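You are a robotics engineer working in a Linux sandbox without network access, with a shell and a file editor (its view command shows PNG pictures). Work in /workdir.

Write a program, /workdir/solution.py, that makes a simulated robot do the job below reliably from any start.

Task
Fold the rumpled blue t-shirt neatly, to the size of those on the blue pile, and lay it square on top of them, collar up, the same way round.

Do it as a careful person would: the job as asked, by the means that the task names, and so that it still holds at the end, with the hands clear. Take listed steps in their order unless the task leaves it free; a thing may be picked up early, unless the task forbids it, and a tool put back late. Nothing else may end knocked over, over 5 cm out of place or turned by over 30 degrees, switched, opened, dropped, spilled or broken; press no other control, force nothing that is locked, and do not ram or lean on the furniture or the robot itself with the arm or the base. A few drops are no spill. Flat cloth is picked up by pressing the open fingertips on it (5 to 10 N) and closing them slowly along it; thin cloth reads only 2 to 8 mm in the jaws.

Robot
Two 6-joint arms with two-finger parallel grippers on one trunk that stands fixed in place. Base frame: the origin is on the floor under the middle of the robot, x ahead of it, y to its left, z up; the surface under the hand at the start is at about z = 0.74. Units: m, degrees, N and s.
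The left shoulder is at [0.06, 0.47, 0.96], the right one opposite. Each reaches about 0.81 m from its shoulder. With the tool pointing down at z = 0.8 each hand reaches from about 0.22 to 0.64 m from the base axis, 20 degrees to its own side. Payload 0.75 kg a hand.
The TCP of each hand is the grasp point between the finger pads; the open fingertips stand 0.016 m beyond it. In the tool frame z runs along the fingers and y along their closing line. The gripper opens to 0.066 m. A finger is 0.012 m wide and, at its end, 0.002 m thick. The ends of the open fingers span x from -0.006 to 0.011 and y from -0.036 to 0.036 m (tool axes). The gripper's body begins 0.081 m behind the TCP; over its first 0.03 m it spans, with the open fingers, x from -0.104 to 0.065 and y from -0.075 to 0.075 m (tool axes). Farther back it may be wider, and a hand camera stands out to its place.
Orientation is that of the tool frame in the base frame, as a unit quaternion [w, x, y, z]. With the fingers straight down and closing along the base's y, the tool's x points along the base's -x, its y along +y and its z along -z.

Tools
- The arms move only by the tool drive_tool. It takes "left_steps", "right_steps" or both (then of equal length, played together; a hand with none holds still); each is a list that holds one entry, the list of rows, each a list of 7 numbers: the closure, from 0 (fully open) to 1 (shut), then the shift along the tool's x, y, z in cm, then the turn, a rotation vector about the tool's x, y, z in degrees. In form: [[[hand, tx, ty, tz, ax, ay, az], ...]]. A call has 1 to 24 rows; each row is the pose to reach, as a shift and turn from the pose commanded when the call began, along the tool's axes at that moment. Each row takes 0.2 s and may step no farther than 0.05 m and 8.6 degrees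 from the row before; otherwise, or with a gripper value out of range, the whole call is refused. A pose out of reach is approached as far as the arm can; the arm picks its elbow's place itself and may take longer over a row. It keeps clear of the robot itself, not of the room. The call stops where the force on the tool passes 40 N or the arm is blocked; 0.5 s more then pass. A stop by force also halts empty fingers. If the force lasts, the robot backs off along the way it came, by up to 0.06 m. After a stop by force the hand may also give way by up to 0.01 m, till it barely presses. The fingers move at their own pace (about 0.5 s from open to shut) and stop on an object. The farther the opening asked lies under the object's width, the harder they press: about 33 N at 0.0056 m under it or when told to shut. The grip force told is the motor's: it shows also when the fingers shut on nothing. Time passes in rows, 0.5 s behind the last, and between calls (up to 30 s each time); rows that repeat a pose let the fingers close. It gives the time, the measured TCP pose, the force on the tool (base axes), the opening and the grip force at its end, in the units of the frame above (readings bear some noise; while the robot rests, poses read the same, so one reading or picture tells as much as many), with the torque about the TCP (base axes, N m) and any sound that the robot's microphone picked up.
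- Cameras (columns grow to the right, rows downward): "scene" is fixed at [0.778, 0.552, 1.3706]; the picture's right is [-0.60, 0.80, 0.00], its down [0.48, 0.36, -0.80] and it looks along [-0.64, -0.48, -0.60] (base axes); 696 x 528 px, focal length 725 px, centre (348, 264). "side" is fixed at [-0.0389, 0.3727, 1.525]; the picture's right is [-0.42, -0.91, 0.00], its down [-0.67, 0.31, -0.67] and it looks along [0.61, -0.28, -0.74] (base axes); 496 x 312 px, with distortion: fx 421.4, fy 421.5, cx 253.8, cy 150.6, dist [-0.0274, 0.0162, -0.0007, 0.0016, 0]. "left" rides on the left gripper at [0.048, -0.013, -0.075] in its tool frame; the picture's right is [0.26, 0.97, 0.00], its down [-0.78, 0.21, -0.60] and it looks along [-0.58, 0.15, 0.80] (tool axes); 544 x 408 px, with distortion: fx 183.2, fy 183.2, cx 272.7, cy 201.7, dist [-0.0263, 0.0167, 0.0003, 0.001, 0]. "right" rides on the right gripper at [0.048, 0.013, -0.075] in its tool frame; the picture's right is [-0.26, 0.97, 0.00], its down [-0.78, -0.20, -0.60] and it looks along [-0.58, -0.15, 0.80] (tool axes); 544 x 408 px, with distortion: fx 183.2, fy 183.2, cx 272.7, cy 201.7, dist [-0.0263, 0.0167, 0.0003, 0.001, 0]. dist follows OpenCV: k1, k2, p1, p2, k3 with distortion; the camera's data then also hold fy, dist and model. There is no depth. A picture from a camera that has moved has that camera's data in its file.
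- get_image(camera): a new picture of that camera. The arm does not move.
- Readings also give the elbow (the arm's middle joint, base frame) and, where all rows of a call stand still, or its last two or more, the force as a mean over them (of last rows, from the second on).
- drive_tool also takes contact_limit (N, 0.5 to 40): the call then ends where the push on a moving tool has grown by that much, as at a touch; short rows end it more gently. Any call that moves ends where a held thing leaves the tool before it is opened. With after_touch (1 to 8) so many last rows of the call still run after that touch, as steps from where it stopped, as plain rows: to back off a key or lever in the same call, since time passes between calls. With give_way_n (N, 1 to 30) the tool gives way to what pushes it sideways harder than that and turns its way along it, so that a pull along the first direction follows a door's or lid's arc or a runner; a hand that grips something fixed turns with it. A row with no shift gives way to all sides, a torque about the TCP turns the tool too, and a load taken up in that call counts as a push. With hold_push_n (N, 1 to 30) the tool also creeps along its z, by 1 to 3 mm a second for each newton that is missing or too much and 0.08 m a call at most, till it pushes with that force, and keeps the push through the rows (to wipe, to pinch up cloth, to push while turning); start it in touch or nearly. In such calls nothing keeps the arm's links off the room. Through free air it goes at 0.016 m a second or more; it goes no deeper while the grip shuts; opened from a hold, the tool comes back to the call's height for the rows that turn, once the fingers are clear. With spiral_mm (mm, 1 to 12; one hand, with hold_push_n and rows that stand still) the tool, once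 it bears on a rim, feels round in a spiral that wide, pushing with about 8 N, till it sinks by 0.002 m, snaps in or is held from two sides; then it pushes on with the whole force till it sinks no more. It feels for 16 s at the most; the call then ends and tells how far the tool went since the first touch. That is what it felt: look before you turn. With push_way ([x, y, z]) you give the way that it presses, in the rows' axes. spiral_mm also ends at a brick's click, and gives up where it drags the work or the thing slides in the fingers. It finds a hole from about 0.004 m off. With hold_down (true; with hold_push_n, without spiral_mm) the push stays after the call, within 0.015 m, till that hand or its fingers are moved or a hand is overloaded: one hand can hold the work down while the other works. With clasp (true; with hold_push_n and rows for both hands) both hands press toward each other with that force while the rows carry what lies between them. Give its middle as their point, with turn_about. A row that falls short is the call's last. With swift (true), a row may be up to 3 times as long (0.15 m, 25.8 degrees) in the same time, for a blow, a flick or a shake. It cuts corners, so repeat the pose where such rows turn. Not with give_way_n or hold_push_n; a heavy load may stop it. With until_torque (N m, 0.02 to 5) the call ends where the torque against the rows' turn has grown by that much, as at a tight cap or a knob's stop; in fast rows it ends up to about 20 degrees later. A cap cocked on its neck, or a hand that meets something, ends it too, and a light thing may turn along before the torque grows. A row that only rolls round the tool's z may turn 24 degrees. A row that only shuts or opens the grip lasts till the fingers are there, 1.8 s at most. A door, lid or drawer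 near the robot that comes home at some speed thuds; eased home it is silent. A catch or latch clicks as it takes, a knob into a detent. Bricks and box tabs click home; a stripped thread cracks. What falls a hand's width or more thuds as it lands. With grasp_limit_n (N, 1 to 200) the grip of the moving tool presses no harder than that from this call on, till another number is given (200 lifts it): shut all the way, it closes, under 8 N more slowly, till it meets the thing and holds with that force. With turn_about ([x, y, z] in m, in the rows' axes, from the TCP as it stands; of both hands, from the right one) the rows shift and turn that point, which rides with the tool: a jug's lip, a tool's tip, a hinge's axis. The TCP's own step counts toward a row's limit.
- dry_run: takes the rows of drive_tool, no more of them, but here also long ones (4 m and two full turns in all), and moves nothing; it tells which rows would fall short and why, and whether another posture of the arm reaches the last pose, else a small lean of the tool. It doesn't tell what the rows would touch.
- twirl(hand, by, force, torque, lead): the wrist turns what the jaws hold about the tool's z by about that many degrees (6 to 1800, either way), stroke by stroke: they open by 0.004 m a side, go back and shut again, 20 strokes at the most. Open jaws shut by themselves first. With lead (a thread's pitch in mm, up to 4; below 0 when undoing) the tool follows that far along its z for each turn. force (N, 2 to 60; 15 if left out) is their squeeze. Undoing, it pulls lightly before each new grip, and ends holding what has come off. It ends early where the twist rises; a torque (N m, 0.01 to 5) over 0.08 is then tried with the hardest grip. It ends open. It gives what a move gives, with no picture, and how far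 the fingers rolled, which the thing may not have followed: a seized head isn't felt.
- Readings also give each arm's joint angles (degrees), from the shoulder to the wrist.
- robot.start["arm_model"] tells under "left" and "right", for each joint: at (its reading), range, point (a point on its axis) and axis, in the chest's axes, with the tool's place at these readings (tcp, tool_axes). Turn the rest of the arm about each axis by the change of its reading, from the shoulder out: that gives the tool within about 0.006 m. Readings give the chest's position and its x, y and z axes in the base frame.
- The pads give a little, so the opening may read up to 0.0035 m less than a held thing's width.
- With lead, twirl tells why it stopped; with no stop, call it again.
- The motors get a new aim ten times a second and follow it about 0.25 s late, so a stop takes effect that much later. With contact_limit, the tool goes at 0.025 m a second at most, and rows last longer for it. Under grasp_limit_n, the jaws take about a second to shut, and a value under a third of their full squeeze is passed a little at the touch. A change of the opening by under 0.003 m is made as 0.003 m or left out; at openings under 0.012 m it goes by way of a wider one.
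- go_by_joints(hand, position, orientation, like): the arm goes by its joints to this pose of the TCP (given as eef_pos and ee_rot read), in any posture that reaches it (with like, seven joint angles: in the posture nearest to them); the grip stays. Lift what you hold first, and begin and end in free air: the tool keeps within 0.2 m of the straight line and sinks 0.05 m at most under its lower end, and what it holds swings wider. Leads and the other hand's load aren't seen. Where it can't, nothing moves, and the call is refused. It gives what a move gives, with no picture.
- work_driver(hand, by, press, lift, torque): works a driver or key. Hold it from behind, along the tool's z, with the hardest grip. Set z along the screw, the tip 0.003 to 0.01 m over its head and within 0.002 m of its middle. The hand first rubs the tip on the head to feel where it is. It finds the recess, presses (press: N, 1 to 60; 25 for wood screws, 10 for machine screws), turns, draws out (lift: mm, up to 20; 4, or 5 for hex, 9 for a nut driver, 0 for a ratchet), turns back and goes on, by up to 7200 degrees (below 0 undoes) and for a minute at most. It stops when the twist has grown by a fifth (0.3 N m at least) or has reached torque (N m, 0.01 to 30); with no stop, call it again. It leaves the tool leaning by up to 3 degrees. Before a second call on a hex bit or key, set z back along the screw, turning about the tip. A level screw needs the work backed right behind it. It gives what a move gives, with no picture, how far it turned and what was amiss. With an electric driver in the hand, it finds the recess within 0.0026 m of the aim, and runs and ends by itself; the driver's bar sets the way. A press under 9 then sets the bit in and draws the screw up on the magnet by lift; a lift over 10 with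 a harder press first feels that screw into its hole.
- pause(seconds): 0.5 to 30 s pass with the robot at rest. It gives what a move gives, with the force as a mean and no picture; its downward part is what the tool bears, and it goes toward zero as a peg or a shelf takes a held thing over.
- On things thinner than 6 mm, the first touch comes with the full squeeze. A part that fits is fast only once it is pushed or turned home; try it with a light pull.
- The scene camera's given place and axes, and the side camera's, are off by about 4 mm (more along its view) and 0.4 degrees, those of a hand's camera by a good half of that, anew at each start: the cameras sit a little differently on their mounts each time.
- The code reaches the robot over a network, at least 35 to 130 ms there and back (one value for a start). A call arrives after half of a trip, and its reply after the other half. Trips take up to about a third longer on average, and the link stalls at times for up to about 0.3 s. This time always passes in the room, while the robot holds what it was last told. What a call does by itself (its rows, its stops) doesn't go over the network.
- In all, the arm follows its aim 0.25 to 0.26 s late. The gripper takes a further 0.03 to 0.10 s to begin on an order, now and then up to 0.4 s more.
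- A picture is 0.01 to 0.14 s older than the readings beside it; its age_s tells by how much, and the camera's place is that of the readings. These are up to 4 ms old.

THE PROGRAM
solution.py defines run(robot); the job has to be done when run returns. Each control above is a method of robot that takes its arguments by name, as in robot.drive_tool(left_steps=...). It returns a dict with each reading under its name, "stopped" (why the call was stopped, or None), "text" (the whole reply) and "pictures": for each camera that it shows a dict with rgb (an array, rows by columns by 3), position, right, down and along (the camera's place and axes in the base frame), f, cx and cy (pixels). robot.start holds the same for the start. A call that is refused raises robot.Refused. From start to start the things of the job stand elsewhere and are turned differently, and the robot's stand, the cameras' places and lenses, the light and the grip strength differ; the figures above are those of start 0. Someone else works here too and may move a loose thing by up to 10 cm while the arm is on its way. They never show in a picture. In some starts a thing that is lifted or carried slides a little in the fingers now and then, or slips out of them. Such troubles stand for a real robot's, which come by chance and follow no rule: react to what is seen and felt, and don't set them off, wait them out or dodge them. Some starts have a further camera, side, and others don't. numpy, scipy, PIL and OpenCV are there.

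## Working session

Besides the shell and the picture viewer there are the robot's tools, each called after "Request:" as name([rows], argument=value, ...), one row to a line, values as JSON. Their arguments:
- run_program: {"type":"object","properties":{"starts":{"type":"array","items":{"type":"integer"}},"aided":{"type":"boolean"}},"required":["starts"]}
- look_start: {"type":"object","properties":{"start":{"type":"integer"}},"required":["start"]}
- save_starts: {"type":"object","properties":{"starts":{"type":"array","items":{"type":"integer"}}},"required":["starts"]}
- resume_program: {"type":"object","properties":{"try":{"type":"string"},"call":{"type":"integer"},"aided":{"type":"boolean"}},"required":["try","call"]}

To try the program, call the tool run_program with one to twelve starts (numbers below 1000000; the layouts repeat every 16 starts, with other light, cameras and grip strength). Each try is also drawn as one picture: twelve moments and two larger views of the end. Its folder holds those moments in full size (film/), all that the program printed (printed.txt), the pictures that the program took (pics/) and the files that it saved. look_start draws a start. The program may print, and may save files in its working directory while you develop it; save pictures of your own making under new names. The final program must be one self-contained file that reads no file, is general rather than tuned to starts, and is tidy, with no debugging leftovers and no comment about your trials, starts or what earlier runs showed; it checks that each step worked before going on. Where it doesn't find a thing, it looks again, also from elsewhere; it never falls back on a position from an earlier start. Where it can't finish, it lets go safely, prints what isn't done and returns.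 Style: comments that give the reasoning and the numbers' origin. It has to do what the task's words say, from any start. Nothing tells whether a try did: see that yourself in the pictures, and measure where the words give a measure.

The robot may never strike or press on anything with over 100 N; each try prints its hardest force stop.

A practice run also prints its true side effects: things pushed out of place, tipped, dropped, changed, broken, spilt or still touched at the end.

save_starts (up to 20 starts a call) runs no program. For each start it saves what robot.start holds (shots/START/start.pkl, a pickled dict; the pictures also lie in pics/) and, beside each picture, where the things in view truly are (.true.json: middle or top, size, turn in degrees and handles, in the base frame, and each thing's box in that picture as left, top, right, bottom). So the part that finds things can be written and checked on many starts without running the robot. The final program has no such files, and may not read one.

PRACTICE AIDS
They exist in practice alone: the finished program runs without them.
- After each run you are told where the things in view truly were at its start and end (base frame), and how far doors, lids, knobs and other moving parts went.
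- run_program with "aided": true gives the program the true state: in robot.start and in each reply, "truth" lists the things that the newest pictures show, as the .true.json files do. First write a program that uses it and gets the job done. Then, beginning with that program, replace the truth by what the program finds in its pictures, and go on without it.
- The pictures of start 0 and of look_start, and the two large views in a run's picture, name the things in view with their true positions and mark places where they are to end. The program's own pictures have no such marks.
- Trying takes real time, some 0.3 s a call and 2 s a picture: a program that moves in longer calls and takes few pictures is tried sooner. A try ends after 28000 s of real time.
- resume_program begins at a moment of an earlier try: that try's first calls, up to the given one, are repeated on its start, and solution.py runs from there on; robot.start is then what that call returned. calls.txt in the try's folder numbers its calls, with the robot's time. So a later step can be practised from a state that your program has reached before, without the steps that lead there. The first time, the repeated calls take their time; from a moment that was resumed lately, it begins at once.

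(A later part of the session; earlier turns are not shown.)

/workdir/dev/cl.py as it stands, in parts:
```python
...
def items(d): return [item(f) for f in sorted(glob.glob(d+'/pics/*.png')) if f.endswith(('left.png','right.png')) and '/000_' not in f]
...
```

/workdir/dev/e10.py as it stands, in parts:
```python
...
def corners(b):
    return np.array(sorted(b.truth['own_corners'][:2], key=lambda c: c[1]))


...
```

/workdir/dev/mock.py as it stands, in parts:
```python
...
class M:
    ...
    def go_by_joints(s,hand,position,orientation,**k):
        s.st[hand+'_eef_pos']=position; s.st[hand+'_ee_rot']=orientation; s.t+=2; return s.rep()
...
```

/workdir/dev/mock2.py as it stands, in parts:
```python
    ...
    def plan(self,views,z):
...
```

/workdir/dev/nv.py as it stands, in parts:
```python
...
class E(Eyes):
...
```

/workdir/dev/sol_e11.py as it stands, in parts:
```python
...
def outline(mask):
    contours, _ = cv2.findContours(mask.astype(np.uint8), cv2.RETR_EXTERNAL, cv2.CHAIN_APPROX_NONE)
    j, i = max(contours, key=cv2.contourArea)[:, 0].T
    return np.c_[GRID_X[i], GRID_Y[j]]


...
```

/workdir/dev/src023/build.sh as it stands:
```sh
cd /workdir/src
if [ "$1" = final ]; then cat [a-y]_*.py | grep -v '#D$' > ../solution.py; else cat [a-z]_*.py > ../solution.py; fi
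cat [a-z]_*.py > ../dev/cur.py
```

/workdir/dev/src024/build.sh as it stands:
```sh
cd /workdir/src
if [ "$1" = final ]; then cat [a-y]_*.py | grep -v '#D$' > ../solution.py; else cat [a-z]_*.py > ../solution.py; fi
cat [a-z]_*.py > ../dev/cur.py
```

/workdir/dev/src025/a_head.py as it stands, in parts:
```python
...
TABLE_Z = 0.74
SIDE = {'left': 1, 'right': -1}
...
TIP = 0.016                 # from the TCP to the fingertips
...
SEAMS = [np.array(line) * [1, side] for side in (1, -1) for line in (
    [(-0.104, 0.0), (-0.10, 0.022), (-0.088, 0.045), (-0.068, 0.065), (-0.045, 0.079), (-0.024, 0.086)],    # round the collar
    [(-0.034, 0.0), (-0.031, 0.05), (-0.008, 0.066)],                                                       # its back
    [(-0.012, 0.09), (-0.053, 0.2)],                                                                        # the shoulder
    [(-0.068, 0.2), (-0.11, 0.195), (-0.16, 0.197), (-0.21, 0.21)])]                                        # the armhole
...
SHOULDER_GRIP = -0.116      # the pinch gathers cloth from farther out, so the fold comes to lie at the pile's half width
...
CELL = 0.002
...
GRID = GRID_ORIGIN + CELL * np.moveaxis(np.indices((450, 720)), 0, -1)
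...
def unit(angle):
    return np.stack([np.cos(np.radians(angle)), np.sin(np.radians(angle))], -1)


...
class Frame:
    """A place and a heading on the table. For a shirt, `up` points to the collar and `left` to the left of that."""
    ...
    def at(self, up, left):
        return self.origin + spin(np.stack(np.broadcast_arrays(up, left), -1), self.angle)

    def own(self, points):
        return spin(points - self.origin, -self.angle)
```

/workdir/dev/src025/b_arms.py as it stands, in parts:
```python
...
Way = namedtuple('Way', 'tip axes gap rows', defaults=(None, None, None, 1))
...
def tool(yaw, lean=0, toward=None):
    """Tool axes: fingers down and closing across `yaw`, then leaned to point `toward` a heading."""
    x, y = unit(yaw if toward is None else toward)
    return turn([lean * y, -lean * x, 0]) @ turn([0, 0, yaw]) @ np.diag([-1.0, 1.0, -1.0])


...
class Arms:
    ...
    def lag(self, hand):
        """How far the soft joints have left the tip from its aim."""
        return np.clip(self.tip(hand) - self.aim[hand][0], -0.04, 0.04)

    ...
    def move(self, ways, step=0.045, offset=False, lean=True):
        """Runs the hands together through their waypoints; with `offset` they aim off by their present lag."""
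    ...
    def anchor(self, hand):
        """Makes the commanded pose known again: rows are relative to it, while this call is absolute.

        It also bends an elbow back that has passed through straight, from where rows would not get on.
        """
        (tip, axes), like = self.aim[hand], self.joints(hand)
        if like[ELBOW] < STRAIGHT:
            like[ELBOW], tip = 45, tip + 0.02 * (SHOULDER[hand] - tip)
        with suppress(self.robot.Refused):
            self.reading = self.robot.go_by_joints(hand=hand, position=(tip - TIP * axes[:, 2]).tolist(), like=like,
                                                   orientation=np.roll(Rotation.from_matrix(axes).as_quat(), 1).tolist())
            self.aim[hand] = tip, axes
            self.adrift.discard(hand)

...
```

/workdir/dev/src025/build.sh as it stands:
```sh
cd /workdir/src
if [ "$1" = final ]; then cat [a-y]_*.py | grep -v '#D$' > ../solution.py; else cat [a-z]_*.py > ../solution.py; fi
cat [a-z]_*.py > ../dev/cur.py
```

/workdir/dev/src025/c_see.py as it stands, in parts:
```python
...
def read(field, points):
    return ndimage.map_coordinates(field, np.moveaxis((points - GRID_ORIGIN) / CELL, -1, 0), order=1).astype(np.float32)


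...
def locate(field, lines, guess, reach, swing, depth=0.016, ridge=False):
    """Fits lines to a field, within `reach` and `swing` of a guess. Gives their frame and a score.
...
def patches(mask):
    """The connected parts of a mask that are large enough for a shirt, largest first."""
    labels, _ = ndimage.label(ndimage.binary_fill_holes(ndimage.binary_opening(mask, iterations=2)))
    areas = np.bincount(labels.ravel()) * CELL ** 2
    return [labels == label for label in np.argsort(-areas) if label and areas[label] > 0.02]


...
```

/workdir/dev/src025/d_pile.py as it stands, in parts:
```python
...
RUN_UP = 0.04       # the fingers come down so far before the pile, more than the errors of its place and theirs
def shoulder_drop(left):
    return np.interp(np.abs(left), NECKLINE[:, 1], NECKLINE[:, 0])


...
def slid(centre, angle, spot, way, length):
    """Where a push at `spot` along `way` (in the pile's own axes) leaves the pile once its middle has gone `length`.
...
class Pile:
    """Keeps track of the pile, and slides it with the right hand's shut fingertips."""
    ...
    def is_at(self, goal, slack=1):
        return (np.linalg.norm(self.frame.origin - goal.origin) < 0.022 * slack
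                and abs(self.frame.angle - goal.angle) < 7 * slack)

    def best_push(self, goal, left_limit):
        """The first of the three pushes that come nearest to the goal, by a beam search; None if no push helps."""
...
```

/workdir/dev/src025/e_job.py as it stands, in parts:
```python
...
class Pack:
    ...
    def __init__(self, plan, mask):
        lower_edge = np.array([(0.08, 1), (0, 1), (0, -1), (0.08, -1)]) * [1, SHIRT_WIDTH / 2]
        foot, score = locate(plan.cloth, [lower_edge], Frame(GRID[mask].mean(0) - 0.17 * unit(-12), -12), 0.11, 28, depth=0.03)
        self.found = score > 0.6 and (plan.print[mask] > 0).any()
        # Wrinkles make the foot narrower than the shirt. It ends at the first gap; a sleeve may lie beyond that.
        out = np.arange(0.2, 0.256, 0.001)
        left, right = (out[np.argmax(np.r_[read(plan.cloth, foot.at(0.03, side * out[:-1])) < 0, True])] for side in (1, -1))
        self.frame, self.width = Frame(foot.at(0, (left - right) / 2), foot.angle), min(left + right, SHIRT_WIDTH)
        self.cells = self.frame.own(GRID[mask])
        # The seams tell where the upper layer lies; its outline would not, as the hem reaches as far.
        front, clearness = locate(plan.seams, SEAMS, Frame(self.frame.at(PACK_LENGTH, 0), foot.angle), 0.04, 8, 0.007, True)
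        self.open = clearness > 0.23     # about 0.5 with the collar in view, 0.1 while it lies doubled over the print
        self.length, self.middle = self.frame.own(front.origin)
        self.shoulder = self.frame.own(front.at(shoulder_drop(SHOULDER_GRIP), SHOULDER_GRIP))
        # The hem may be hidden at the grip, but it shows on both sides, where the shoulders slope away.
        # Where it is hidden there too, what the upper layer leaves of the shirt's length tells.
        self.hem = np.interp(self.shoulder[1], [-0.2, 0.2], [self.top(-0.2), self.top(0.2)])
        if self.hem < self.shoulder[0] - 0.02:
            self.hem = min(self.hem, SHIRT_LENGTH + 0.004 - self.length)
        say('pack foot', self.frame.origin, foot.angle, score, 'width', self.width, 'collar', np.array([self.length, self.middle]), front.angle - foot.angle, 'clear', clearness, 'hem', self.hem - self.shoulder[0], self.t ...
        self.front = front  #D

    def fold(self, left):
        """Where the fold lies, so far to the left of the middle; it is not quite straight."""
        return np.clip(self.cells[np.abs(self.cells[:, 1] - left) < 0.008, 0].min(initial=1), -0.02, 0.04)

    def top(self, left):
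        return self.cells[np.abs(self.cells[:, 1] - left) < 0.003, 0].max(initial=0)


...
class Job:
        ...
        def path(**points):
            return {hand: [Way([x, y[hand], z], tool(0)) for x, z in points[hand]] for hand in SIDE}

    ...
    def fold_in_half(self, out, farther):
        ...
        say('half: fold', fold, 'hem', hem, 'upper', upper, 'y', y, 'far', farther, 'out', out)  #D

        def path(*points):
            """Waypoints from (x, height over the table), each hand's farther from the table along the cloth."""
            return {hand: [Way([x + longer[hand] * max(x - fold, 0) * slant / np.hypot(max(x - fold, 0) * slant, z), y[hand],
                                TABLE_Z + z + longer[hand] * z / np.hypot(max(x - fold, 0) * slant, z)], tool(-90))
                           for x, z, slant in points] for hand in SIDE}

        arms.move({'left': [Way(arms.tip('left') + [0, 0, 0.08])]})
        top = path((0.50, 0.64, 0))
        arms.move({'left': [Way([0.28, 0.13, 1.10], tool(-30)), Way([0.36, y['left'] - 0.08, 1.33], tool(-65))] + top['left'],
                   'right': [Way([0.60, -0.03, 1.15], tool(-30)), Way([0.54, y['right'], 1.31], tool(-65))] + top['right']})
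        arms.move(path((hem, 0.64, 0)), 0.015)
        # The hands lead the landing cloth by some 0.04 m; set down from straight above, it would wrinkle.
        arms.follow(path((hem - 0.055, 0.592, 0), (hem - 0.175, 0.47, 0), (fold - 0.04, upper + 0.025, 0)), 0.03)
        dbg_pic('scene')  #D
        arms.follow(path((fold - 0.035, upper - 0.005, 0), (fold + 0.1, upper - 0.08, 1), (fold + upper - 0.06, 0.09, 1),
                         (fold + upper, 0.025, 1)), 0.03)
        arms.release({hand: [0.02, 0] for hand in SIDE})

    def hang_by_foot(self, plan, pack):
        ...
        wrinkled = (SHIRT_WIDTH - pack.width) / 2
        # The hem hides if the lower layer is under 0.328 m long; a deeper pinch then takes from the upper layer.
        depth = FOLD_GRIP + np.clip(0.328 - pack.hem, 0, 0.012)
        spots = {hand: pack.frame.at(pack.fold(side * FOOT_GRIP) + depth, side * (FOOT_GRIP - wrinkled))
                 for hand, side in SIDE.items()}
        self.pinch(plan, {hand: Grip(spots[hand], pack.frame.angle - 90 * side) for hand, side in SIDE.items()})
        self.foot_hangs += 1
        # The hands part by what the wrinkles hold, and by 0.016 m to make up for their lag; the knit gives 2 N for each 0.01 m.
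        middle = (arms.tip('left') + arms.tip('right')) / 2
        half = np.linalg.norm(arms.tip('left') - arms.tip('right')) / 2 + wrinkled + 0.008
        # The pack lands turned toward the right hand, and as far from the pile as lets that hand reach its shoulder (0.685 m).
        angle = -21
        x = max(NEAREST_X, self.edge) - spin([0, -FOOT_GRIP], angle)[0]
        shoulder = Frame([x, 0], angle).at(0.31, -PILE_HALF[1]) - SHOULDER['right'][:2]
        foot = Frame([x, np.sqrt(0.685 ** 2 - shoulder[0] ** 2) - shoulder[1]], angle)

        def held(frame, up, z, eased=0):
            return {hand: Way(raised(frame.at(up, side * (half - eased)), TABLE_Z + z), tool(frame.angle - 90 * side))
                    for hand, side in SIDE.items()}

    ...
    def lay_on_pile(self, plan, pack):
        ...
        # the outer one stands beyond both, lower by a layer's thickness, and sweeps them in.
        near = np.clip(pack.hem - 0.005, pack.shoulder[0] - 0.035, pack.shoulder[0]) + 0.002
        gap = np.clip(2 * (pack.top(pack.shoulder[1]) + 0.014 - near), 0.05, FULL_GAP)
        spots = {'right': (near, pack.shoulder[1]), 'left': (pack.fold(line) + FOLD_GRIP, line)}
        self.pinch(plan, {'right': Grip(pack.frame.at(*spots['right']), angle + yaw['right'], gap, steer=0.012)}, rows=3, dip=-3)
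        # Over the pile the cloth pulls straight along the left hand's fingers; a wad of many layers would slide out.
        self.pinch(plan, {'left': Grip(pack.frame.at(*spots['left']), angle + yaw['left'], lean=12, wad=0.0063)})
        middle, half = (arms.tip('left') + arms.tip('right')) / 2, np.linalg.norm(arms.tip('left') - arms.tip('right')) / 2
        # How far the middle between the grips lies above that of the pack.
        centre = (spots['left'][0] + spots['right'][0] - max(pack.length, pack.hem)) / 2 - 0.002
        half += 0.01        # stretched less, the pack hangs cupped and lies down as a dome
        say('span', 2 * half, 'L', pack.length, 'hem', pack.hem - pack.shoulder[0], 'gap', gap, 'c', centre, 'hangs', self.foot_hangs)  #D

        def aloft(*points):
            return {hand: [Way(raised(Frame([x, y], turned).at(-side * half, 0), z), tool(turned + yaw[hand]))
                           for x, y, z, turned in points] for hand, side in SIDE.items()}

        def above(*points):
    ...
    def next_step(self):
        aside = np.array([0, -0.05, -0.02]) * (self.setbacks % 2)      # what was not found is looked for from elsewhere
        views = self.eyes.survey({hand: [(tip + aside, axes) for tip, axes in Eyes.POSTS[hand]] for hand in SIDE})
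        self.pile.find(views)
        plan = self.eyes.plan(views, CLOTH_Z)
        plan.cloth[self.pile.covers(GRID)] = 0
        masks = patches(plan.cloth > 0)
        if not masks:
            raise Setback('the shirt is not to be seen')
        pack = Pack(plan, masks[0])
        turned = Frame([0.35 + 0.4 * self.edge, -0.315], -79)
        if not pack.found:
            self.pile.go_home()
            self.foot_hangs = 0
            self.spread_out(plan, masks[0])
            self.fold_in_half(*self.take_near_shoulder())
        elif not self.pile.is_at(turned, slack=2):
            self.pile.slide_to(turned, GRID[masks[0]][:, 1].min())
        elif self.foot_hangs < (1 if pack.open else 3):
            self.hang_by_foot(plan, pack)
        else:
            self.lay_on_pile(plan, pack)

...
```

View /workdir/dev/v.png

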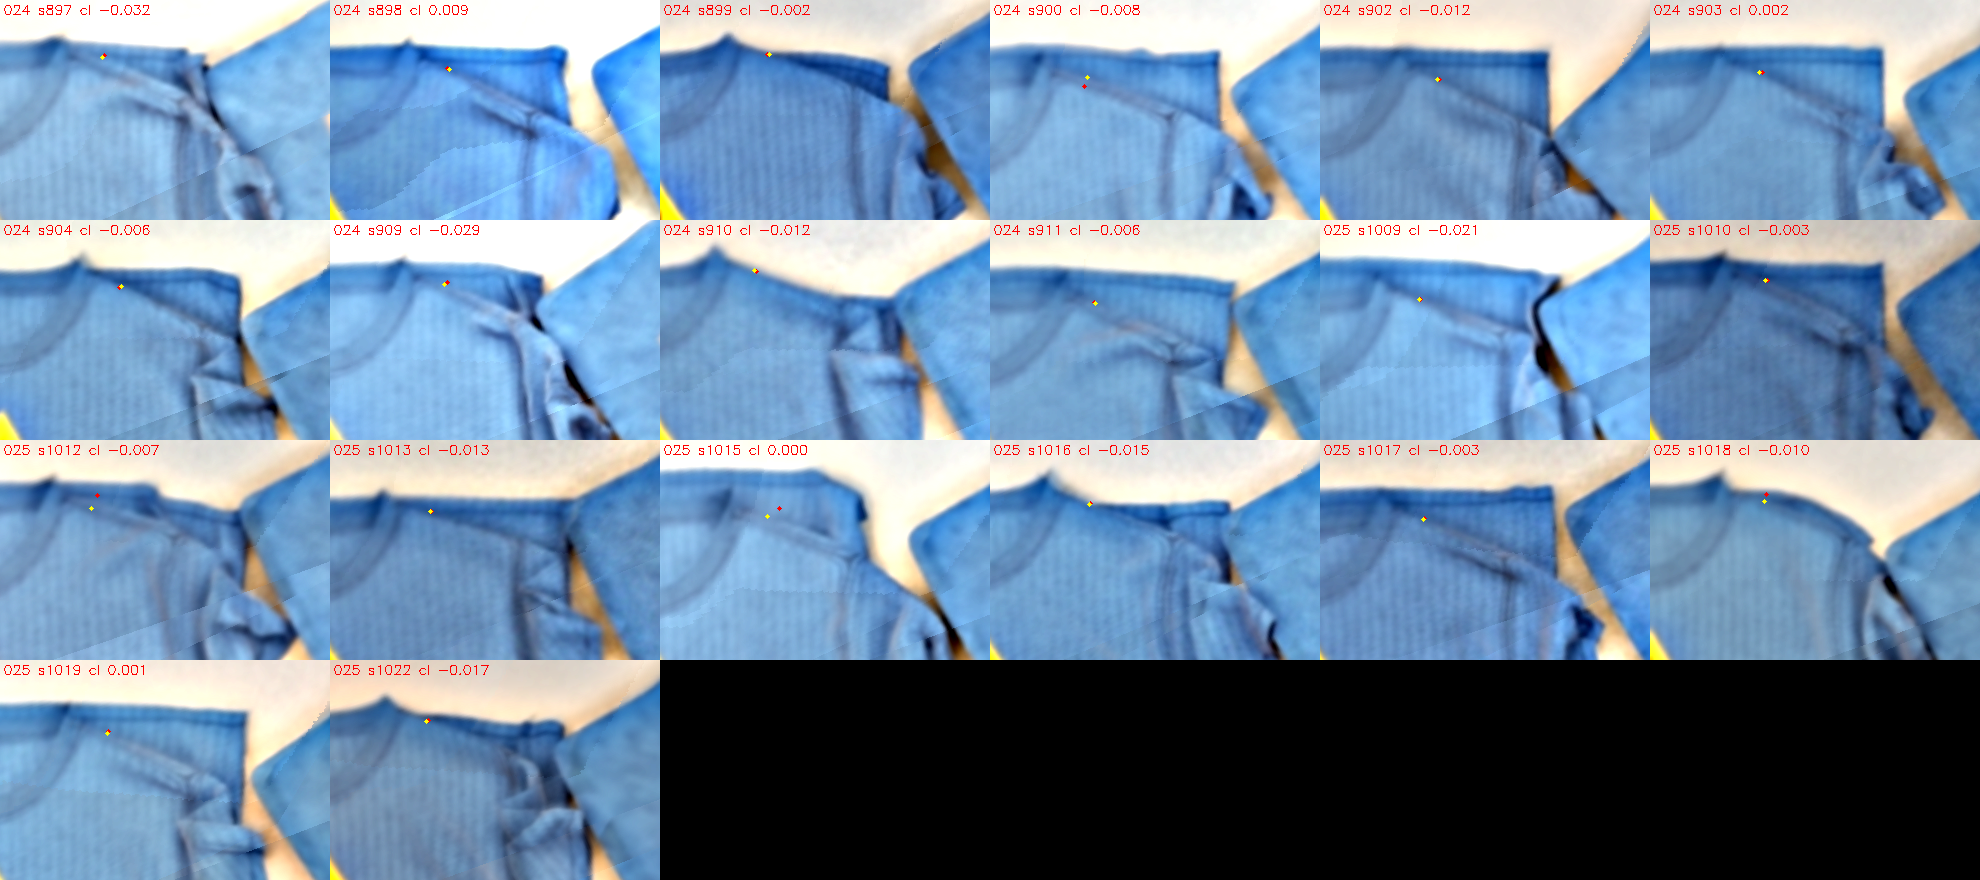

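```bash
cd /workdir; python - <<'E'
def sub(f,a,b):
    t=open('src/'+f).read(); assert t.count(a)==1,(f,a,t.count(a)); open('src/'+f,'w').write(t.replace(a,b))
sub('e_job.py',"""        self.shoulder = self.frame.own(front.at(shoulder_drop(SHOULDER_GRIP), SHOULDER_GRIP))
""","""        # Wrinkles shift one side against the other, so the shoulder to be pinched is fitted by its own seams.
        right_side, _ = locate(plan.seams, SEAMS[len(SEAMS) // 2:], front, 0.02, 4, 0.007, True)
        self.shoulder = self.frame.own(right_side.at(shoulder_drop(SHOULDER_GRIP), SHOULDER_GRIP))
""")
sub('e_job.py',"""        turned = Frame([0.35 + 0.4 * self.edge, -0.315], -79)
""","""        # There the left hand just reaches over the pile, and the pack's right edge lands just clear of its corner.
        turned = Frame([0.35 + 0.4 * self.edge, -0.245 - 0.33 * self.edge], -79)
""")
sub('e_job.py',"""        # How far the middle between the grips lies above that of the pack.
""","""        # How far the middle between the grips lies above that of the pack; hanging, the foot draws in by 0.006 m.
""")
sub('e_job.py',"max(pack.length, pack.hem)) / 2 - 0.002","max(pack.length, pack.hem)) / 2 - 0.006")
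E
bash src/build.sh; V=1 python dev/mock2.py 0 14 109 2>&1 | grep -E "^(push|pile|laid|span|stack|SETB|Setb|The|Not|.*slack|Trace)" | cut -c1-130; for f in src/[a-y]*.py; do grep -v '#D$' $f | awk -v f=$f 'length>120{print f": "$0}'; done
```

```text
The shirt lies folded on the pile.
pile [ 0.462 -0.286] 1.5 score 0.8955473
pile [ 0.462 -0.286] 1.5 score 0.96705014
push (array([0.075, 0.137]), array([ 0., -1.]), 0.07999999999999999) goal [ 0.447 -0.325] -79.0 limit -0.052
pile [ 0.448 -0.364] -21.98 score 0.96158487
push (array([-0.1  , -0.137]), array([0., 1.]), 0.07999999999999999) goal [ 0.447 -0.325] -79.0 limit -0.052
pile [ 0.496 -0.302] -53.287 score 0.96868724
push (array([0.1  , 0.137]), array([ 0., -1.]), 0.06) goal [ 0.447 -0.325] -79.0 limit -0.052
pile [ 0.442 -0.327] -76.768 score 0.97141993
push None goal [ 0.447 -0.325] -79.0 limit -0.052
pile [ 0.442 -0.327] -76.768 score 0.97141993
pile [ 0.442 -0.327] -76.768 score 0.85063004
span 0.333 L 0.343 hem 0.013 gap 0.051 c -0.013 hangs 1
laid on [ 0.442 -0.327] -76.768
stack [-0.  0.] 0.0 0.93901783 overhang 0.001
push (array([ 0.1  , -0.137]), array([0., 1.]), 0.09) goal [ 0.462 -0.286] 1.5 limit inf
pile [ 0.518 -0.281] -41.547 score 0.97208893
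push (array([0.184, 0.06 ]), array([-1.,  0.]), 0.049999999999999996) goal [ 0.462 -0.286] 1.5 limit inf
pile [ 0.477 -0.252] -29.807 score 0.9702186
push (array([-0.1  ,  0.137]), array([ 0., -1.]), 0.06) goal [ 0.462 -0.286] 1.5 limit inf
pile [ 0.459 -0.309] -6.327 score 0.96083647
push (array([ 0.075, -0.137]), array([0., 1.]), 0.02) goal [ 0.462 -0.286] 1.5 limit inf
pile [ 0.46  -0.289] -0.457 score 0.96559286
push None goal [ 0.462 -0.286] 1.5 limit inf
stack [-0.    -0.001] -1.0 0.9386188 overhang 0.001
The shirt lies folded on the pile.
pile [ 0.505 -0.343] 1.0 score 0.89123315
pile [ 0.505 -0.343] 1.0 score 0.96115863
push (array([-0.17,  0.09]), array([1., 0.]), 0.06999999999999999) goal [ 0.464 -0.339] -79.0 limit -0.074
pile [ 0.573 -0.357] -23.654 score 0.9692191
push (array([ 0.184, -0.09 ]), array([-1.,  0.]), 0.09) goal [ 0.464 -0.339] -79.0 limit -0.074
pile [ 0.505 -0.3  ] -55.353 score 0.95821995
push (array([0.075, 0.137]), array([ 0., -1.]), 0.049999999999999996) goal [ 0.464 -0.339] -79.0 limit -0.074
pile [ 0.461 -0.323] -70.028 score 0.9755317
push (array([-0.17,  0.09]), array([1., 0.]), 0.02) goal [ 0.464 -0.339] -79.0 limit -0.074
pile [ 0.466 -0.342] -77.072 score 0.9683452
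push None goal [ 0.464 -0.339] -79.0 limit -0.074
pile [ 0.466 -0.342] -77.072 score 0.9683452
pile [ 0.466 -0.342] -77.072 score 0.8425134
span 0.334 L 0.343 hem 0.012 gap 0.05 c -0.014 hangs 1
laid on [ 0.466 -0.342] -77.072
stack [-0. -0.] 0.0 0.9430334 overhang 0.002
push (array([ 0.1  , -0.137]), array([0., 1.]), 0.09) goal [ 0.505 -0.343] 1.0 limit inf
pile [ 0.542 -0.297] -41.851 score 0.9716191
push (array([-0.1  ,  0.137]), array([ 0., -1.]), 0.07999999999999999) goal [ 0.505 -0.343] 1.0 limit inf
pile [ 0.508 -0.368] -10.544 score 0.9526963
push (array([ 0.05 , -0.137]), array([0., 1.]), 0.03) goal [ 0.505 -0.343] 1.0 limit inf
pile [ 0.512 -0.338] -4.674 score 0.9709167
push None goal [ 0.505 -0.343] 1.0 limit inf
stack [-0. -0.] -0.5 0.9498967 overhang 0.001
The shirt lies folded on the pile.
pile [ 0.513 -0.341] 1.5 score 0.8742943
pile [ 0.513 -0.341] 2.0 score 0.96110404
push (array([-0.1  , -0.137]), array([0., 1.]), 0.06) goal [ 0.467 -0.342] -79.0 limit -0.082
pile [ 0.523 -0.283] -21.48 score 0.9530019
push (array([0.05 , 0.137]), array([ 0., -1.]), 0.09) goal [ 0.467 -0.342] -79.0 limit -0.082
pile [ 0.478 -0.36 ] -39.09 score 0.9658259
push (array([-0.1  , -0.137]), array([0., 1.]), 0.06) goal [ 0.467 -0.342] -79.0 limit -0.082
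pile [ 0.524 -0.323] -62.571 score 0.9728261
push (array([0.   , 0.137]), array([ 0., -1.]), 0.02) goal [ 0.467 -0.342] -79.0 limit -0.082
pile [ 0.507 -0.332] -62.571 score 0.97227395
push (array([0.1  , 0.137]), array([ 0., -1.]), 0.039999999999999994) goal [ 0.467 -0.342] -79.0 limit -0.082
pile [ 0.469 -0.345] -78.224 score 0.9576124
push None goal [ 0.467 -0.342] -79.0 limit -0.082
pile [ 0.469 -0.345] -78.224 score 0.9576124
pile [ 0.469 -0.345] -78.224 score 0.8180112
span 0.332 L 0.343 hem 0.014 gap 0.052 c -0.013 hangs 1
laid on [ 0.469 -0.345] -78.224
stack [ 0. -0.] 0.0 0.952748 overhang 0.002
push (array([ 0.1  , -0.137]), array([0., 1.]), 0.09) goal [ 0.513 -0.341] 2.0 limit inf
pile [ 0.546 -0.302] -43.004 score 0.9691714
push (array([-0.1  ,  0.137]), array([ 0., -1.]), 0.06999999999999999) goal [ 0.513 -0.341] 2.0 limit inf
pile [ 0.512 -0.362] -15.61 score 0.96799755
push (array([ 0.05 , -0.137]), array([0., 1.]), 0.039999999999999994) goal [ 0.513 -0.341] 2.0 limit inf
pile [ 0.52  -0.323] -7.783 score 0.9676326
push (array([-0.1  ,  0.137]), array([ 0., -1.]), 0.02) goal [ 0.513 -0.341] 2.0 limit inf
pile [ 0.519 -0.343] 0.043 score 0.9605817
push None goal [ 0.513 -0.341] 2.0 limit inf
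stack [-0.  0.] 0.5 0.93109494 overhang 0.0
src/a_head.py:     [(-0.104, 0.0), (-0.10, 0.022), (-0.088, 0.045), (-0.068, 0.065), (-0.045, 0.079), (-0.024, 0.086)],    # round the collar
src/a_head.py:     [(-0.012, 0.09), (-0.053, 0.2)],                                                                        # the shoulder
src/a_head.py:     [(-0.068, 0.2), (-0.11, 0.195), (-0.16, 0.197), (-0.21, 0.21)])]                                        # the armhole
src/a_head.py: SHOULDER_GRIP = -0.116      # the pinch gathers cloth from farther out, so the fold comes to lie at the pile's half width
src/b_arms.py:         if stopped and not options and 'left the tool' not in stopped:     # that is also told of cloth shifting in the jaws
src/b_arms.py:         """Like move, but truer: joint friction keeps its sign along a path, so each leg makes up for the last one's lag."""
src/b_arms.py:                                                    orientation=np.roll(Rotation.from_matrix(axes).as_quat(), 1).tolist())
src/c_see.py:         spread = [np.sqrt(np.mean(misfit(first if turned[index] else values, index, side) ** 2)) for index, side in pairs]
src/c_see.py:         pairs.pop(int(np.argmax(spread)))       # a line that fits badly, or only a much-turned view, is no edge of the table
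src/c_see.py:         inside = ((GRID > [table[0, -1] - 0.02, table[1, -1] - 0.03]) & (GRID < [table[0, 1] - 0.03, table[1, 1]])).all(-1)
src/c_see.py:     The score is 1 if the field is +1 for `depth` to their left and -1 as far to their right, or with `ridge`, +1 about them.
src/c_see.py:     low, high = np.floor((corners.min(0) - depth) / CELL).astype(int), np.ceil((corners.max(0) + depth) / CELL).astype(int)
src/d_pile.py:         # The lowest shirt lies 0.007 m nearer to the collar than the outline. Pushes keep off the corners, where fingers slip.
src/d_pile.py:         faces += [((0.007 - end * PILE_HALF[0], left), (end, 0)) for end in (1, -1) for left in np.linspace(-0.09, 0.09, 7)]
src/d_pile.py:             # Cloth that hangs over makes the pile look larger. After a push that has not moved it, the next goes farther.
src/e_job.py:         foot, score = locate(plan.cloth, [lower_edge], Frame(GRID[mask].mean(0) - 0.17 * unit(-12), -12), 0.11, 28, depth=0.03)
src/e_job.py:         left, right = (out[np.argmax(np.r_[read(plan.cloth, foot.at(0.03, side * out[:-1])) < 0, True])] for side in (1, -1))
src/e_job.py:         front, clearness = locate(plan.seams, SEAMS, Frame(self.frame.at(PACK_LENGTH, 0), foot.angle), 0.04, 8, 0.007, True)
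src/e_job.py:         # It hangs just in front of the table, as there is no height to clear it. The grips are kept 0.555 to 0.58 m apart,
src/e_job.py:         arms.move(path(left=[(front, 1.09), (self.edge + 0.18, height - 0.135), (hem - 0.07 - 0.79 * (height - 1.02), height - 0.17)],
src/e_job.py:         # From the grips to the fold. The hem is to show by 0.01 m at the shoulders, so that a pinch there takes both layers.
src/e_job.py:         # The right hand holds its sleeve about 0.31 m from the middle, where the shirt is shorter. It goes as far left as it
src/e_job.py:             return {hand: [Way([x + longer[hand] * max(x - fold, 0) * slant / np.hypot(max(x - fold, 0) * slant, z), y[hand],
src/e_job.py:         arms.move({'left': [Way([0.28, 0.13, 1.10], tool(-30)), Way([0.36, y['left'] - 0.08, 1.33], tool(-65))] + top['left'],
src/e_job.py:                    'right': [Way([0.60, -0.03, 1.15], tool(-30)), Way([0.54, y['right'], 1.31], tool(-65))] + top['right']})
src/e_job.py:         arms.follow(path((fold - 0.035, upper - 0.005, 0), (fold + 0.1, upper - 0.08, 1), (fold + upper - 0.06, 0.09, 1),
src/e_job.py:         # The hands part by what the wrinkles hold, and by 0.016 m to make up for their lag; the knit gives 2 N for each 0.01 m.
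src/e_job.py:         # The pack lands turned toward the right hand, and as far from the pile as lets that hand reach its shoulder (0.685 m).
src/e_job.py:         arms.move(both([held(Frame(middle[:2], pack.frame.angle), 0.12, 0.27), held(foot, 0.30, 0.445), held(foot, 0.385, 0.42)]), 0.035)
src/e_job.py:         # The hands stay a little farther out than they are high, so that the cloth is drawn along and does not curl under.
src/e_job.py:         """Hangs the pack by the line of its right-hand fold and lays it on the pile: left side first, then back over that."""
src/e_job.py:         # The right hand closes square to the shoulder's edge and has to hold both layers. Its inner finger starts on both;
src/e_job.py:         self.pinch(plan, {'right': Grip(pack.frame.at(*spots['right']), angle + yaw['right'], gap, steer=0.012)}, rows=3, dip=-3)
src/e_job.py:         middle, half = (arms.tip('left') + arms.tip('right')) / 2, np.linalg.norm(arms.tip('left') - arms.tip('right')) / 2
src/e_job.py:                 ways['left'].append(Way(raised(pile.at(up - apart, left), PILE_TOP + z), tool(pile.angle + yaw['left'])))
src/e_job.py:         arms.follow(above((0.106, 0.183, 0), (0.02, 0.097, 0.33), (-0.067, 0.049, 0.67), (0.015 - PILE_HALF[1], 0.025, 1)))
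src/e_job.py:         overhang = max(((np.abs(pile.own(GRID[mask])) - PILE_HALF).max() for mask in patches(plan.cloth > 0)), default=0)
src/e_job.py:                 arms.move({hand: [arms.clear(hand), Way([0.36, 0.5 * SIDE[hand], 1.13], tool(0))] for hand in SIDE if hand not in held})
```

```bash
cd /workdir; bash src/build.sh final; cp solution.py /tmp/before.py; python - <<'E'
def sub(f,a,b):
    t=open('src/'+f).read(); assert t.count(a)==1,(f,a,t.count(a)); open('src/'+f,'w').write(t.replace(a,b))
A,B,C,D,J='a_head.py','b_arms.py','c_see.py','d_pile.py','e_job.py'
t=open('src/'+A).read(); i=t.index('SEAMS = '); j=t.index('PRINT = ')
open('src/'+A,'w').write(t[:i]+"""# The seams round the collar, at its back, along the shoulder and at the armhole; the left side's come first.
SEAMS = [np.array(line) * [1, side] for side in (1, -1) for line in (
    [(-0.104, 0.0), (-0.10, 0.022), (-0.088, 0.045), (-0.068, 0.065), (-0.045, 0.079), (-0.024, 0.086)],
    [(-0.034, 0.0), (-0.031, 0.05), (-0.008, 0.066)],
    [(-0.012, 0.09), (-0.053, 0.2)],
    [(-0.068, 0.2), (-0.11, 0.195), (-0.16, 0.197), (-0.21, 0.21)])]
"""+t[j:])
sub(A,"so the fold comes to lie at the pile's half width","so the fold comes to the pile's half width")
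sub(B,"""        if stopped and not options and 'left the tool' not in stopped:     # that is also told of cloth shifting in the jaws
""","""        # "Left the tool" is also told of cloth that only shifts in the jaws, so the opening has decided that.
        if stopped and not options and 'left the tool' not in stopped:
""")
sub(B,"Like move, but truer: joint friction keeps its sign along a path, so each leg makes up for the last one's lag.","Like move, but each leg makes up for the last one's lag, as joint friction keeps its sign along a path.")
sub(B,"""self.robot.go_by_joints(hand=hand, position=(tip - TIP * axes[:, 2]).tolist(), like=like,
                                                   orientation=""","""self.robot.go_by_joints(
                hand=hand, position=(tip - TIP * axes[:, 2]).tolist(), like=like,
                orientation=""")
sub(C,"index, side) ** 2)) for index, side in pairs]","index, side) ** 2))\n                  for index, side in pairs]")
sub(C,"""        pairs.pop(int(np.argmax(spread)))       # a line that fits badly, or only a much-turned view, is no edge of the table
""","""        # A line that fits badly, or only fits a much-turned view, is no edge of the table.
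        pairs.pop(int(np.argmax(spread)))
""")
sub(C,"table[1, -1] - 0.03]) & (GRID <","table[1, -1] - 0.03])\n                  & (GRID <")
sub(C,"and -1 as far to their right, or with `ridge`, +1 about them.","and -1 as far to their right,\n    or with `ridge`, if it is +1 about them.")
sub(C,"    low, high = np.floor((corners.min(0) - depth) / CELL).astype(int), np.ceil(","    low = np.floor((corners.min(0) - depth) / CELL).astype(int)\n    high = np.ceil(")
sub(D,"than the outline. Pushes keep off the corners, where fingers slip.","than the outline.\n        # Pushes keep off the corners, where the fingers would slip.")
sub(D,"(end, 0)) for end in (1, -1) for left","(end, 0))\n                  for end in (1, -1) for left")
sub(D,"# Cloth that hangs over makes the pile look larger. After a push that has not moved it, the next goes farther.","# Overhanging cloth makes the pile look larger. After a push that has not moved it, the next goes farther.")
sub(J,"""        foot, score = locate(plan.cloth, [lower_edge], Frame(GRID[mask].mean(0) - 0.17 * unit(-12), -12), 0.11, 28, depth=0.03)
""","""        foot, score = locate(plan.cloth, [lower_edge], Frame(GRID[mask].mean(0) - 0.17 * unit(-12), -12),
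                             0.11, 28, depth=0.03)
""")
sub(J,"< 0, True])] for side in (1, -1))","< 0, True])]\n                       for side in (1, -1))")
sub(J,"foot.angle), 0.04, 8, 0.007, True)","foot.angle),\n                                  0.04, 8, depth=0.007, ridge=True)")
sub(J,"front, 0.02, 4, 0.007, True)","front, 0.02, 4, depth=0.007, ridge=True)")
sub(J,"""        # It hangs just in front of the table, as there is no height to clear it. The grips are kept 0.555 to 0.58 m apart,
        # which is taut but does not pull them off. Farther left, the gripper could meet what stands beside the table.
""","""        # It hangs just in front of the table, as there is no height to clear it. The grips are kept 0.555 to 0.58 m
        # apart, which is taut but does not pull them off. Farther left, the hand could meet things beside the table.
""")
sub(J,"height - 0.135), (hem - 0.07","height - 0.135),\n                             (hem - 0.07")
sub(J,"""        # From the grips to the fold. The hem is to show by 0.01 m at the shoulders, so that a pinch there takes both layers.
        upper = 0.243
""","""        # The hem is to show by 0.01 m at the shoulders, so that a pinch there takes both layers.
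        upper = 0.243                   # from the grips to the fold
""")
sub(J,"""        # The right hand holds its sleeve about 0.31 m from the middle, where the shirt is shorter. It goes as far left as it
        # can. The hands part 0.01 m more than the cloth is long, as the least slack lets it sag and wrinkle.
""","""        # The right hand holds its sleeve about 0.31 m from the middle, where the shirt is shorter, and goes as far left
        # as it can. The hands part 0.01 m more than the cloth is long, as the least slack lets it sag and wrinkle.
""")
t=open('src/'+J).read(); i=t.index('        def path(*points):\n            """Waypoints from (x, height'); j=t.index("        arms.move({'left': [Way(arms.tip('left') + [0, 0, 0.08])]})")
open('src/'+J,'w').write(t[:i]+'''        def path(*points):
            """Waypoints from (x, height over the table, whether the cloth slants to there from the fold)."""
            ways = {hand: [] for hand in SIDE}
            for (x, z, slants), hand in product(points, SIDE):
                along = np.array([max(x - fold, 0) * slants, 0, z])
                tip = [x, y[hand], TABLE_Z + z] + longer[hand] * along / np.linalg.norm(along)
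                ways[hand].append(Way(tip, tool(-90)))
            return ways

'''+t[j:])
sub(J,"""        top = path((0.50, 0.64, 0))
        arms.move({'left': [Way([0.28, 0.13, 1.10], tool(-30)), Way([0.36, y['left'] - 0.08, 1.33], tool(-65))] + top['left'],
                   'right': [Way([0.60, -0.03, 1.15], tool(-30)), Way([0.54, y['right'], 1.31], tool(-65))] + top['right']})
""","""        rise = {'left': [Way([0.28, 0.13, 1.10], tool(-30)), Way([0.36, y['left'] - 0.08, 1.33], tool(-65))],
                'right': [Way([0.60, -0.03, 1.15], tool(-30)), Way([0.54, y['right'], 1.31], tool(-65))]}
        arms.move({hand: rise[hand] + top for hand, top in path((0.50, 0.64, 0)).items()})
""")
sub(J,"""upper - 0.08, 1), (fold + upper - 0.06, 0.09, 1),
                         (fold + upper""","""upper - 0.08, 1),
                         (fold + upper - 0.06, 0.09, 1), (fold + upper""")
sub(J,"by 0.016 m to make up for their lag; the knit gives 2 N for each 0.01 m.","by 0.016 m for their lag; the knit gives 2 N for each 0.01 m.")
sub(J,"# The pack lands turned toward the right hand, and as far from the pile as lets that hand reach its shoulder (0.685 m).","# The pack lands turned toward the right hand, as far from the pile as lets that hand reach its shoulder.")
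sub(J,"0.12, 0.27), held(foot, 0.30, 0.445)","0.12, 0.27),\n                        held(foot, 0.30, 0.445)")
sub(J,"so that the cloth is drawn along and does not curl under.","so that the cloth is drawn along, not curled under.")
sub(J,"Hangs the pack by the line of its right-hand fold and lays it on the pile: left side first, then back over that.","Hangs the pack by the line of its right-hand fold and lays it on the pile: left side first, then back.")
sub(J,"""Its inner finger starts on both;
        # the outer one stands""","""Its inner finger starts
        # on both; the outer one stands""")
sub(J,"gap, steer=0.012)}, rows=3","gap, steer=0.012)},\n                   rows=3")
sub(J,"        middle, half = (arms.tip('left') + arms.tip('right')) / 2, np.linalg.norm(","        middle = (arms.tip('left') + arms.tip('right')) / 2\n        half = np.linalg.norm(")
sub(J,"PILE_TOP + z), tool(pile.angle + yaw['left'])))","PILE_TOP + z),\n                                        tool(pile.angle + yaw['left'])))")
sub(J,"0.049, 0.67), (0.015","0.049, 0.67),\n                          (0.015")
sub(J,".max() for mask in patches(plan.cloth > 0)), default=0)",".max() for mask in patches(plan.cloth > 0)),\n                       default=0)")
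sub(J,"tool(0))] for hand in SIDE if hand not in held})","tool(0))]\n                           for hand in SIDE if hand not in held})")
E
bash src/build.sh final; awk 'length>120{print NR": "$0}' solution.py; python - <<'E'
import ast,difflib
a,b=(ast.unparse(ast.parse(open(f).read())).splitlines() for f in('/tmp/before.py','/workdir/solution.py'))
print('\n'.join(l[:200] for l in difflib.unified_diff(a,b,n=0,lineterm='') if not l.startswith('@@')))
E
V=1 python dev/mock2.py 14 2>&1 | grep -E "^(half|laid|span|stack|SETB|Setb|The|Not|.*slack|Trace)|fold_in" | cut -c1-130
cat > dev/t50.py <<'E'
exec(open('/workdir/dev/nv.py').read())
rng=np.random.default_rng(0)
for edge,home,lim in((.287,(.51,-.345),-.135),(.287,(.508,-.34),-.125),(.24,(.46,-.29),-.11),(.24,(.46,-.345),-.12)):
    e=E(); e.table={(0,-1):edge,(1,-1):-.56}; p=Pile(None,e); p.frame=H=Frame(home,1); o=[]
    for goal,l,s in((Frame([.35+.4*edge,-.245-.33*edge],-79),lim,1),(H,np.inf,.7)):
        for i in range(9):
            b=None if p.is_at(goal,s) else p.best_push(goal,l)
            if not b: break
            tip=p.frame.at(*b[0]-RUN_UP*b[1]); p.frame=Frame(*slid(p.frame.origin,p.frame.angle,b[0],b[1],b[2]*rng.uniform(.9,1.2))); o.append('%s@%.3f,%.2f'%(b[1].astype(int),*tip))
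        o.append('=> %s %.0f |'%(p.frame.origin.round(3),p.frame.angle)); p.laden=True
    print(edge,home,*o)
E
python dev/t50.py
```

```text
--- 
+++ 
-        """Like move, but truer: joint friction keeps its sign along a path, so each leg makes up for the last one's lag."""
+        """Like move, but each leg makes up for the last one's lag, as joint friction keeps its sign along a path."""
-    The score is 1 if the field is +1 for `depth` to their left and -1 as far to their right, or with `ridge`, +1 about them.
+    The score is 1 if the field is +1 for `depth` to their left and -1 as far to their right,
+    or with `ridge`, if it is +1 about them.
-    low, high = (np.floor((corners.min(0) - depth) / CELL).astype(int), np.ceil((corners.max(0) + depth) / CELL).astype(int))
+    low = np.floor((corners.min(0) - depth) / CELL).astype(int)
+    high = np.ceil((corners.max(0) + depth) / CELL).astype(int)
-        front, clearness = locate(plan.seams, SEAMS, Frame(self.frame.at(PACK_LENGTH, 0), foot.angle), 0.04, 8, 0.007, True)
+        front, clearness = locate(plan.seams, SEAMS, Frame(self.frame.at(PACK_LENGTH, 0), foot.angle), 0.04, 8, depth=0.007, ridge=True)
-        right_side, _ = locate(plan.seams, SEAMS[len(SEAMS) // 2:], front, 0.02, 4, 0.007, True)
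+        right_side, _ = locate(plan.seams, SEAMS[len(SEAMS) // 2:], front, 0.02, 4, depth=0.007, ridge=True)
-            """Waypoints from (x, height over the table), each hand's farther from the table along the cloth."""
-            return {hand: [Way([x + longer[hand] * max(x - fold, 0) * slant / np.hypot(max(x - fold, 0) * slant, z), y[hand], TABLE_Z + z + longer[hand] * z / np.hypot(max(x - fold, 0) * slant, z)], 
+            """Waypoints from (x, height over the table, whether the cloth slants to there from the fold)."""
+            ways = {hand: [] for hand in SIDE}
+            for (x, z, slants), hand in product(points, SIDE):
+                along = np.array([max(x - fold, 0) * slants, 0, z])
+                tip = [x, y[hand], TABLE_Z + z] + longer[hand] * along / np.linalg.norm(along)
+                ways[hand].append(Way(tip, tool(-90)))
+            return ways
-        top = path((0.5, 0.64, 0))
-        arms.move({'left': [Way([0.28, 0.13, 1.1], tool(-30)), Way([0.36, y['left'] - 0.08, 1.33], tool(-65))] + top['left'], 'right': [Way([0.6, -0.03, 1.15], tool(-30)), Way([0.54, y['right'], 1.31
+        rise = {'left': [Way([0.28, 0.13, 1.1], tool(-30)), Way([0.36, y['left'] - 0.08, 1.33], tool(-65))], 'right': [Way([0.6, -0.03, 1.15], tool(-30)), Way([0.54, y['right'], 1.31], tool(-65))]}
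+        arms.move({hand: rise[hand] + top for hand, top in path((0.5, 0.64, 0)).items()})
-        """Hangs the pack by the line of its right-hand fold and lays it on the pile: left side first, then back over that."""
+        """Hangs the pack by the line of its right-hand fold and lays it on the pile: left side first, then back."""
-        middle, half = ((arms.tip('left') + arms.tip('right')) / 2, np.linalg.norm(arms.tip('left') - arms.tip('right')) / 2)
+        middle = (arms.tip('left') + arms.tip('right')) / 2
+        half = np.linalg.norm(arms.tip('left') - arms.tip('right')) / 2
The shirt lies folded on the pile.
half: fold 0.314 hem 0.651 upper 0.243 y {'right': -0.085, 'left': 0.486} far 0.04 out 0.235
span 0.334 L 0.343 hem 0.012 gap 0.05 c -0.014 hangs 1
laid on [ 0.466 -0.342] -77.072
stack [-0. -0.] 0.0 0.9430334 overhang 0.002
stack [-0. -0.] -0.5 0.9498967 overhang 0.001
0.287 (0.51, -0.345) [1 0]@0.298,-0.26 [-1  0]@0.746,-0.54 [ 0 -1]@0.681,-0.23 [ 0 -1]@0.712,-0.30 => [ 0.469 -0.342] -73 | [0 1]@0.329,-0.49 [ 0 -1]@0.582,-0.09 [0 1]@0.513,-0.56 => [ 0.519 -0.348] -2 |
0.287 (0.508, -0.34) [1 0]@0.296,-0.25 [-1  0]@0.741,-0.55 [ 0 -1]@0.689,-0.22 [ 0 -1]@0.697,-0.33 => [ 0.451 -0.342] -78 | [0 1]@0.297,-0.48 [0 1]@0.462,-0.50 [ 0 -1]@0.566,-0.09 [0 1]@0.579,-0.54 => [ 0.511 -0.332] -0 |
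0.24 (0.46, -0.29) [ 0 -1]@0.532,-0.11 [0 1]@0.289,-0.49 [ 0 -1]@0.694,-0.26 => [ 0.436 -0.321] -79 | [0 1]@0.280,-0.45 [ 0 -1]@0.578,-0.11 [0 1]@0.460,-0.55 => [ 0.462 -0.296] -2 |
0.24 (0.46, -0.345) [ 0 -1]@0.557,-0.17 [-1  0]@0.652,-0.52 [0 1]@0.277,-0.50 [ 0 -1]@0.689,-0.28 => [ 0.437 -0.325] -79 | [ 0 -1]@0.592,-0.19 [0 1]@0.282,-0.48 [ 0 -1]@0.518,-0.07 [0 1]@0.458,-0.54 => [ 0.474 -0.344] 0 |
```

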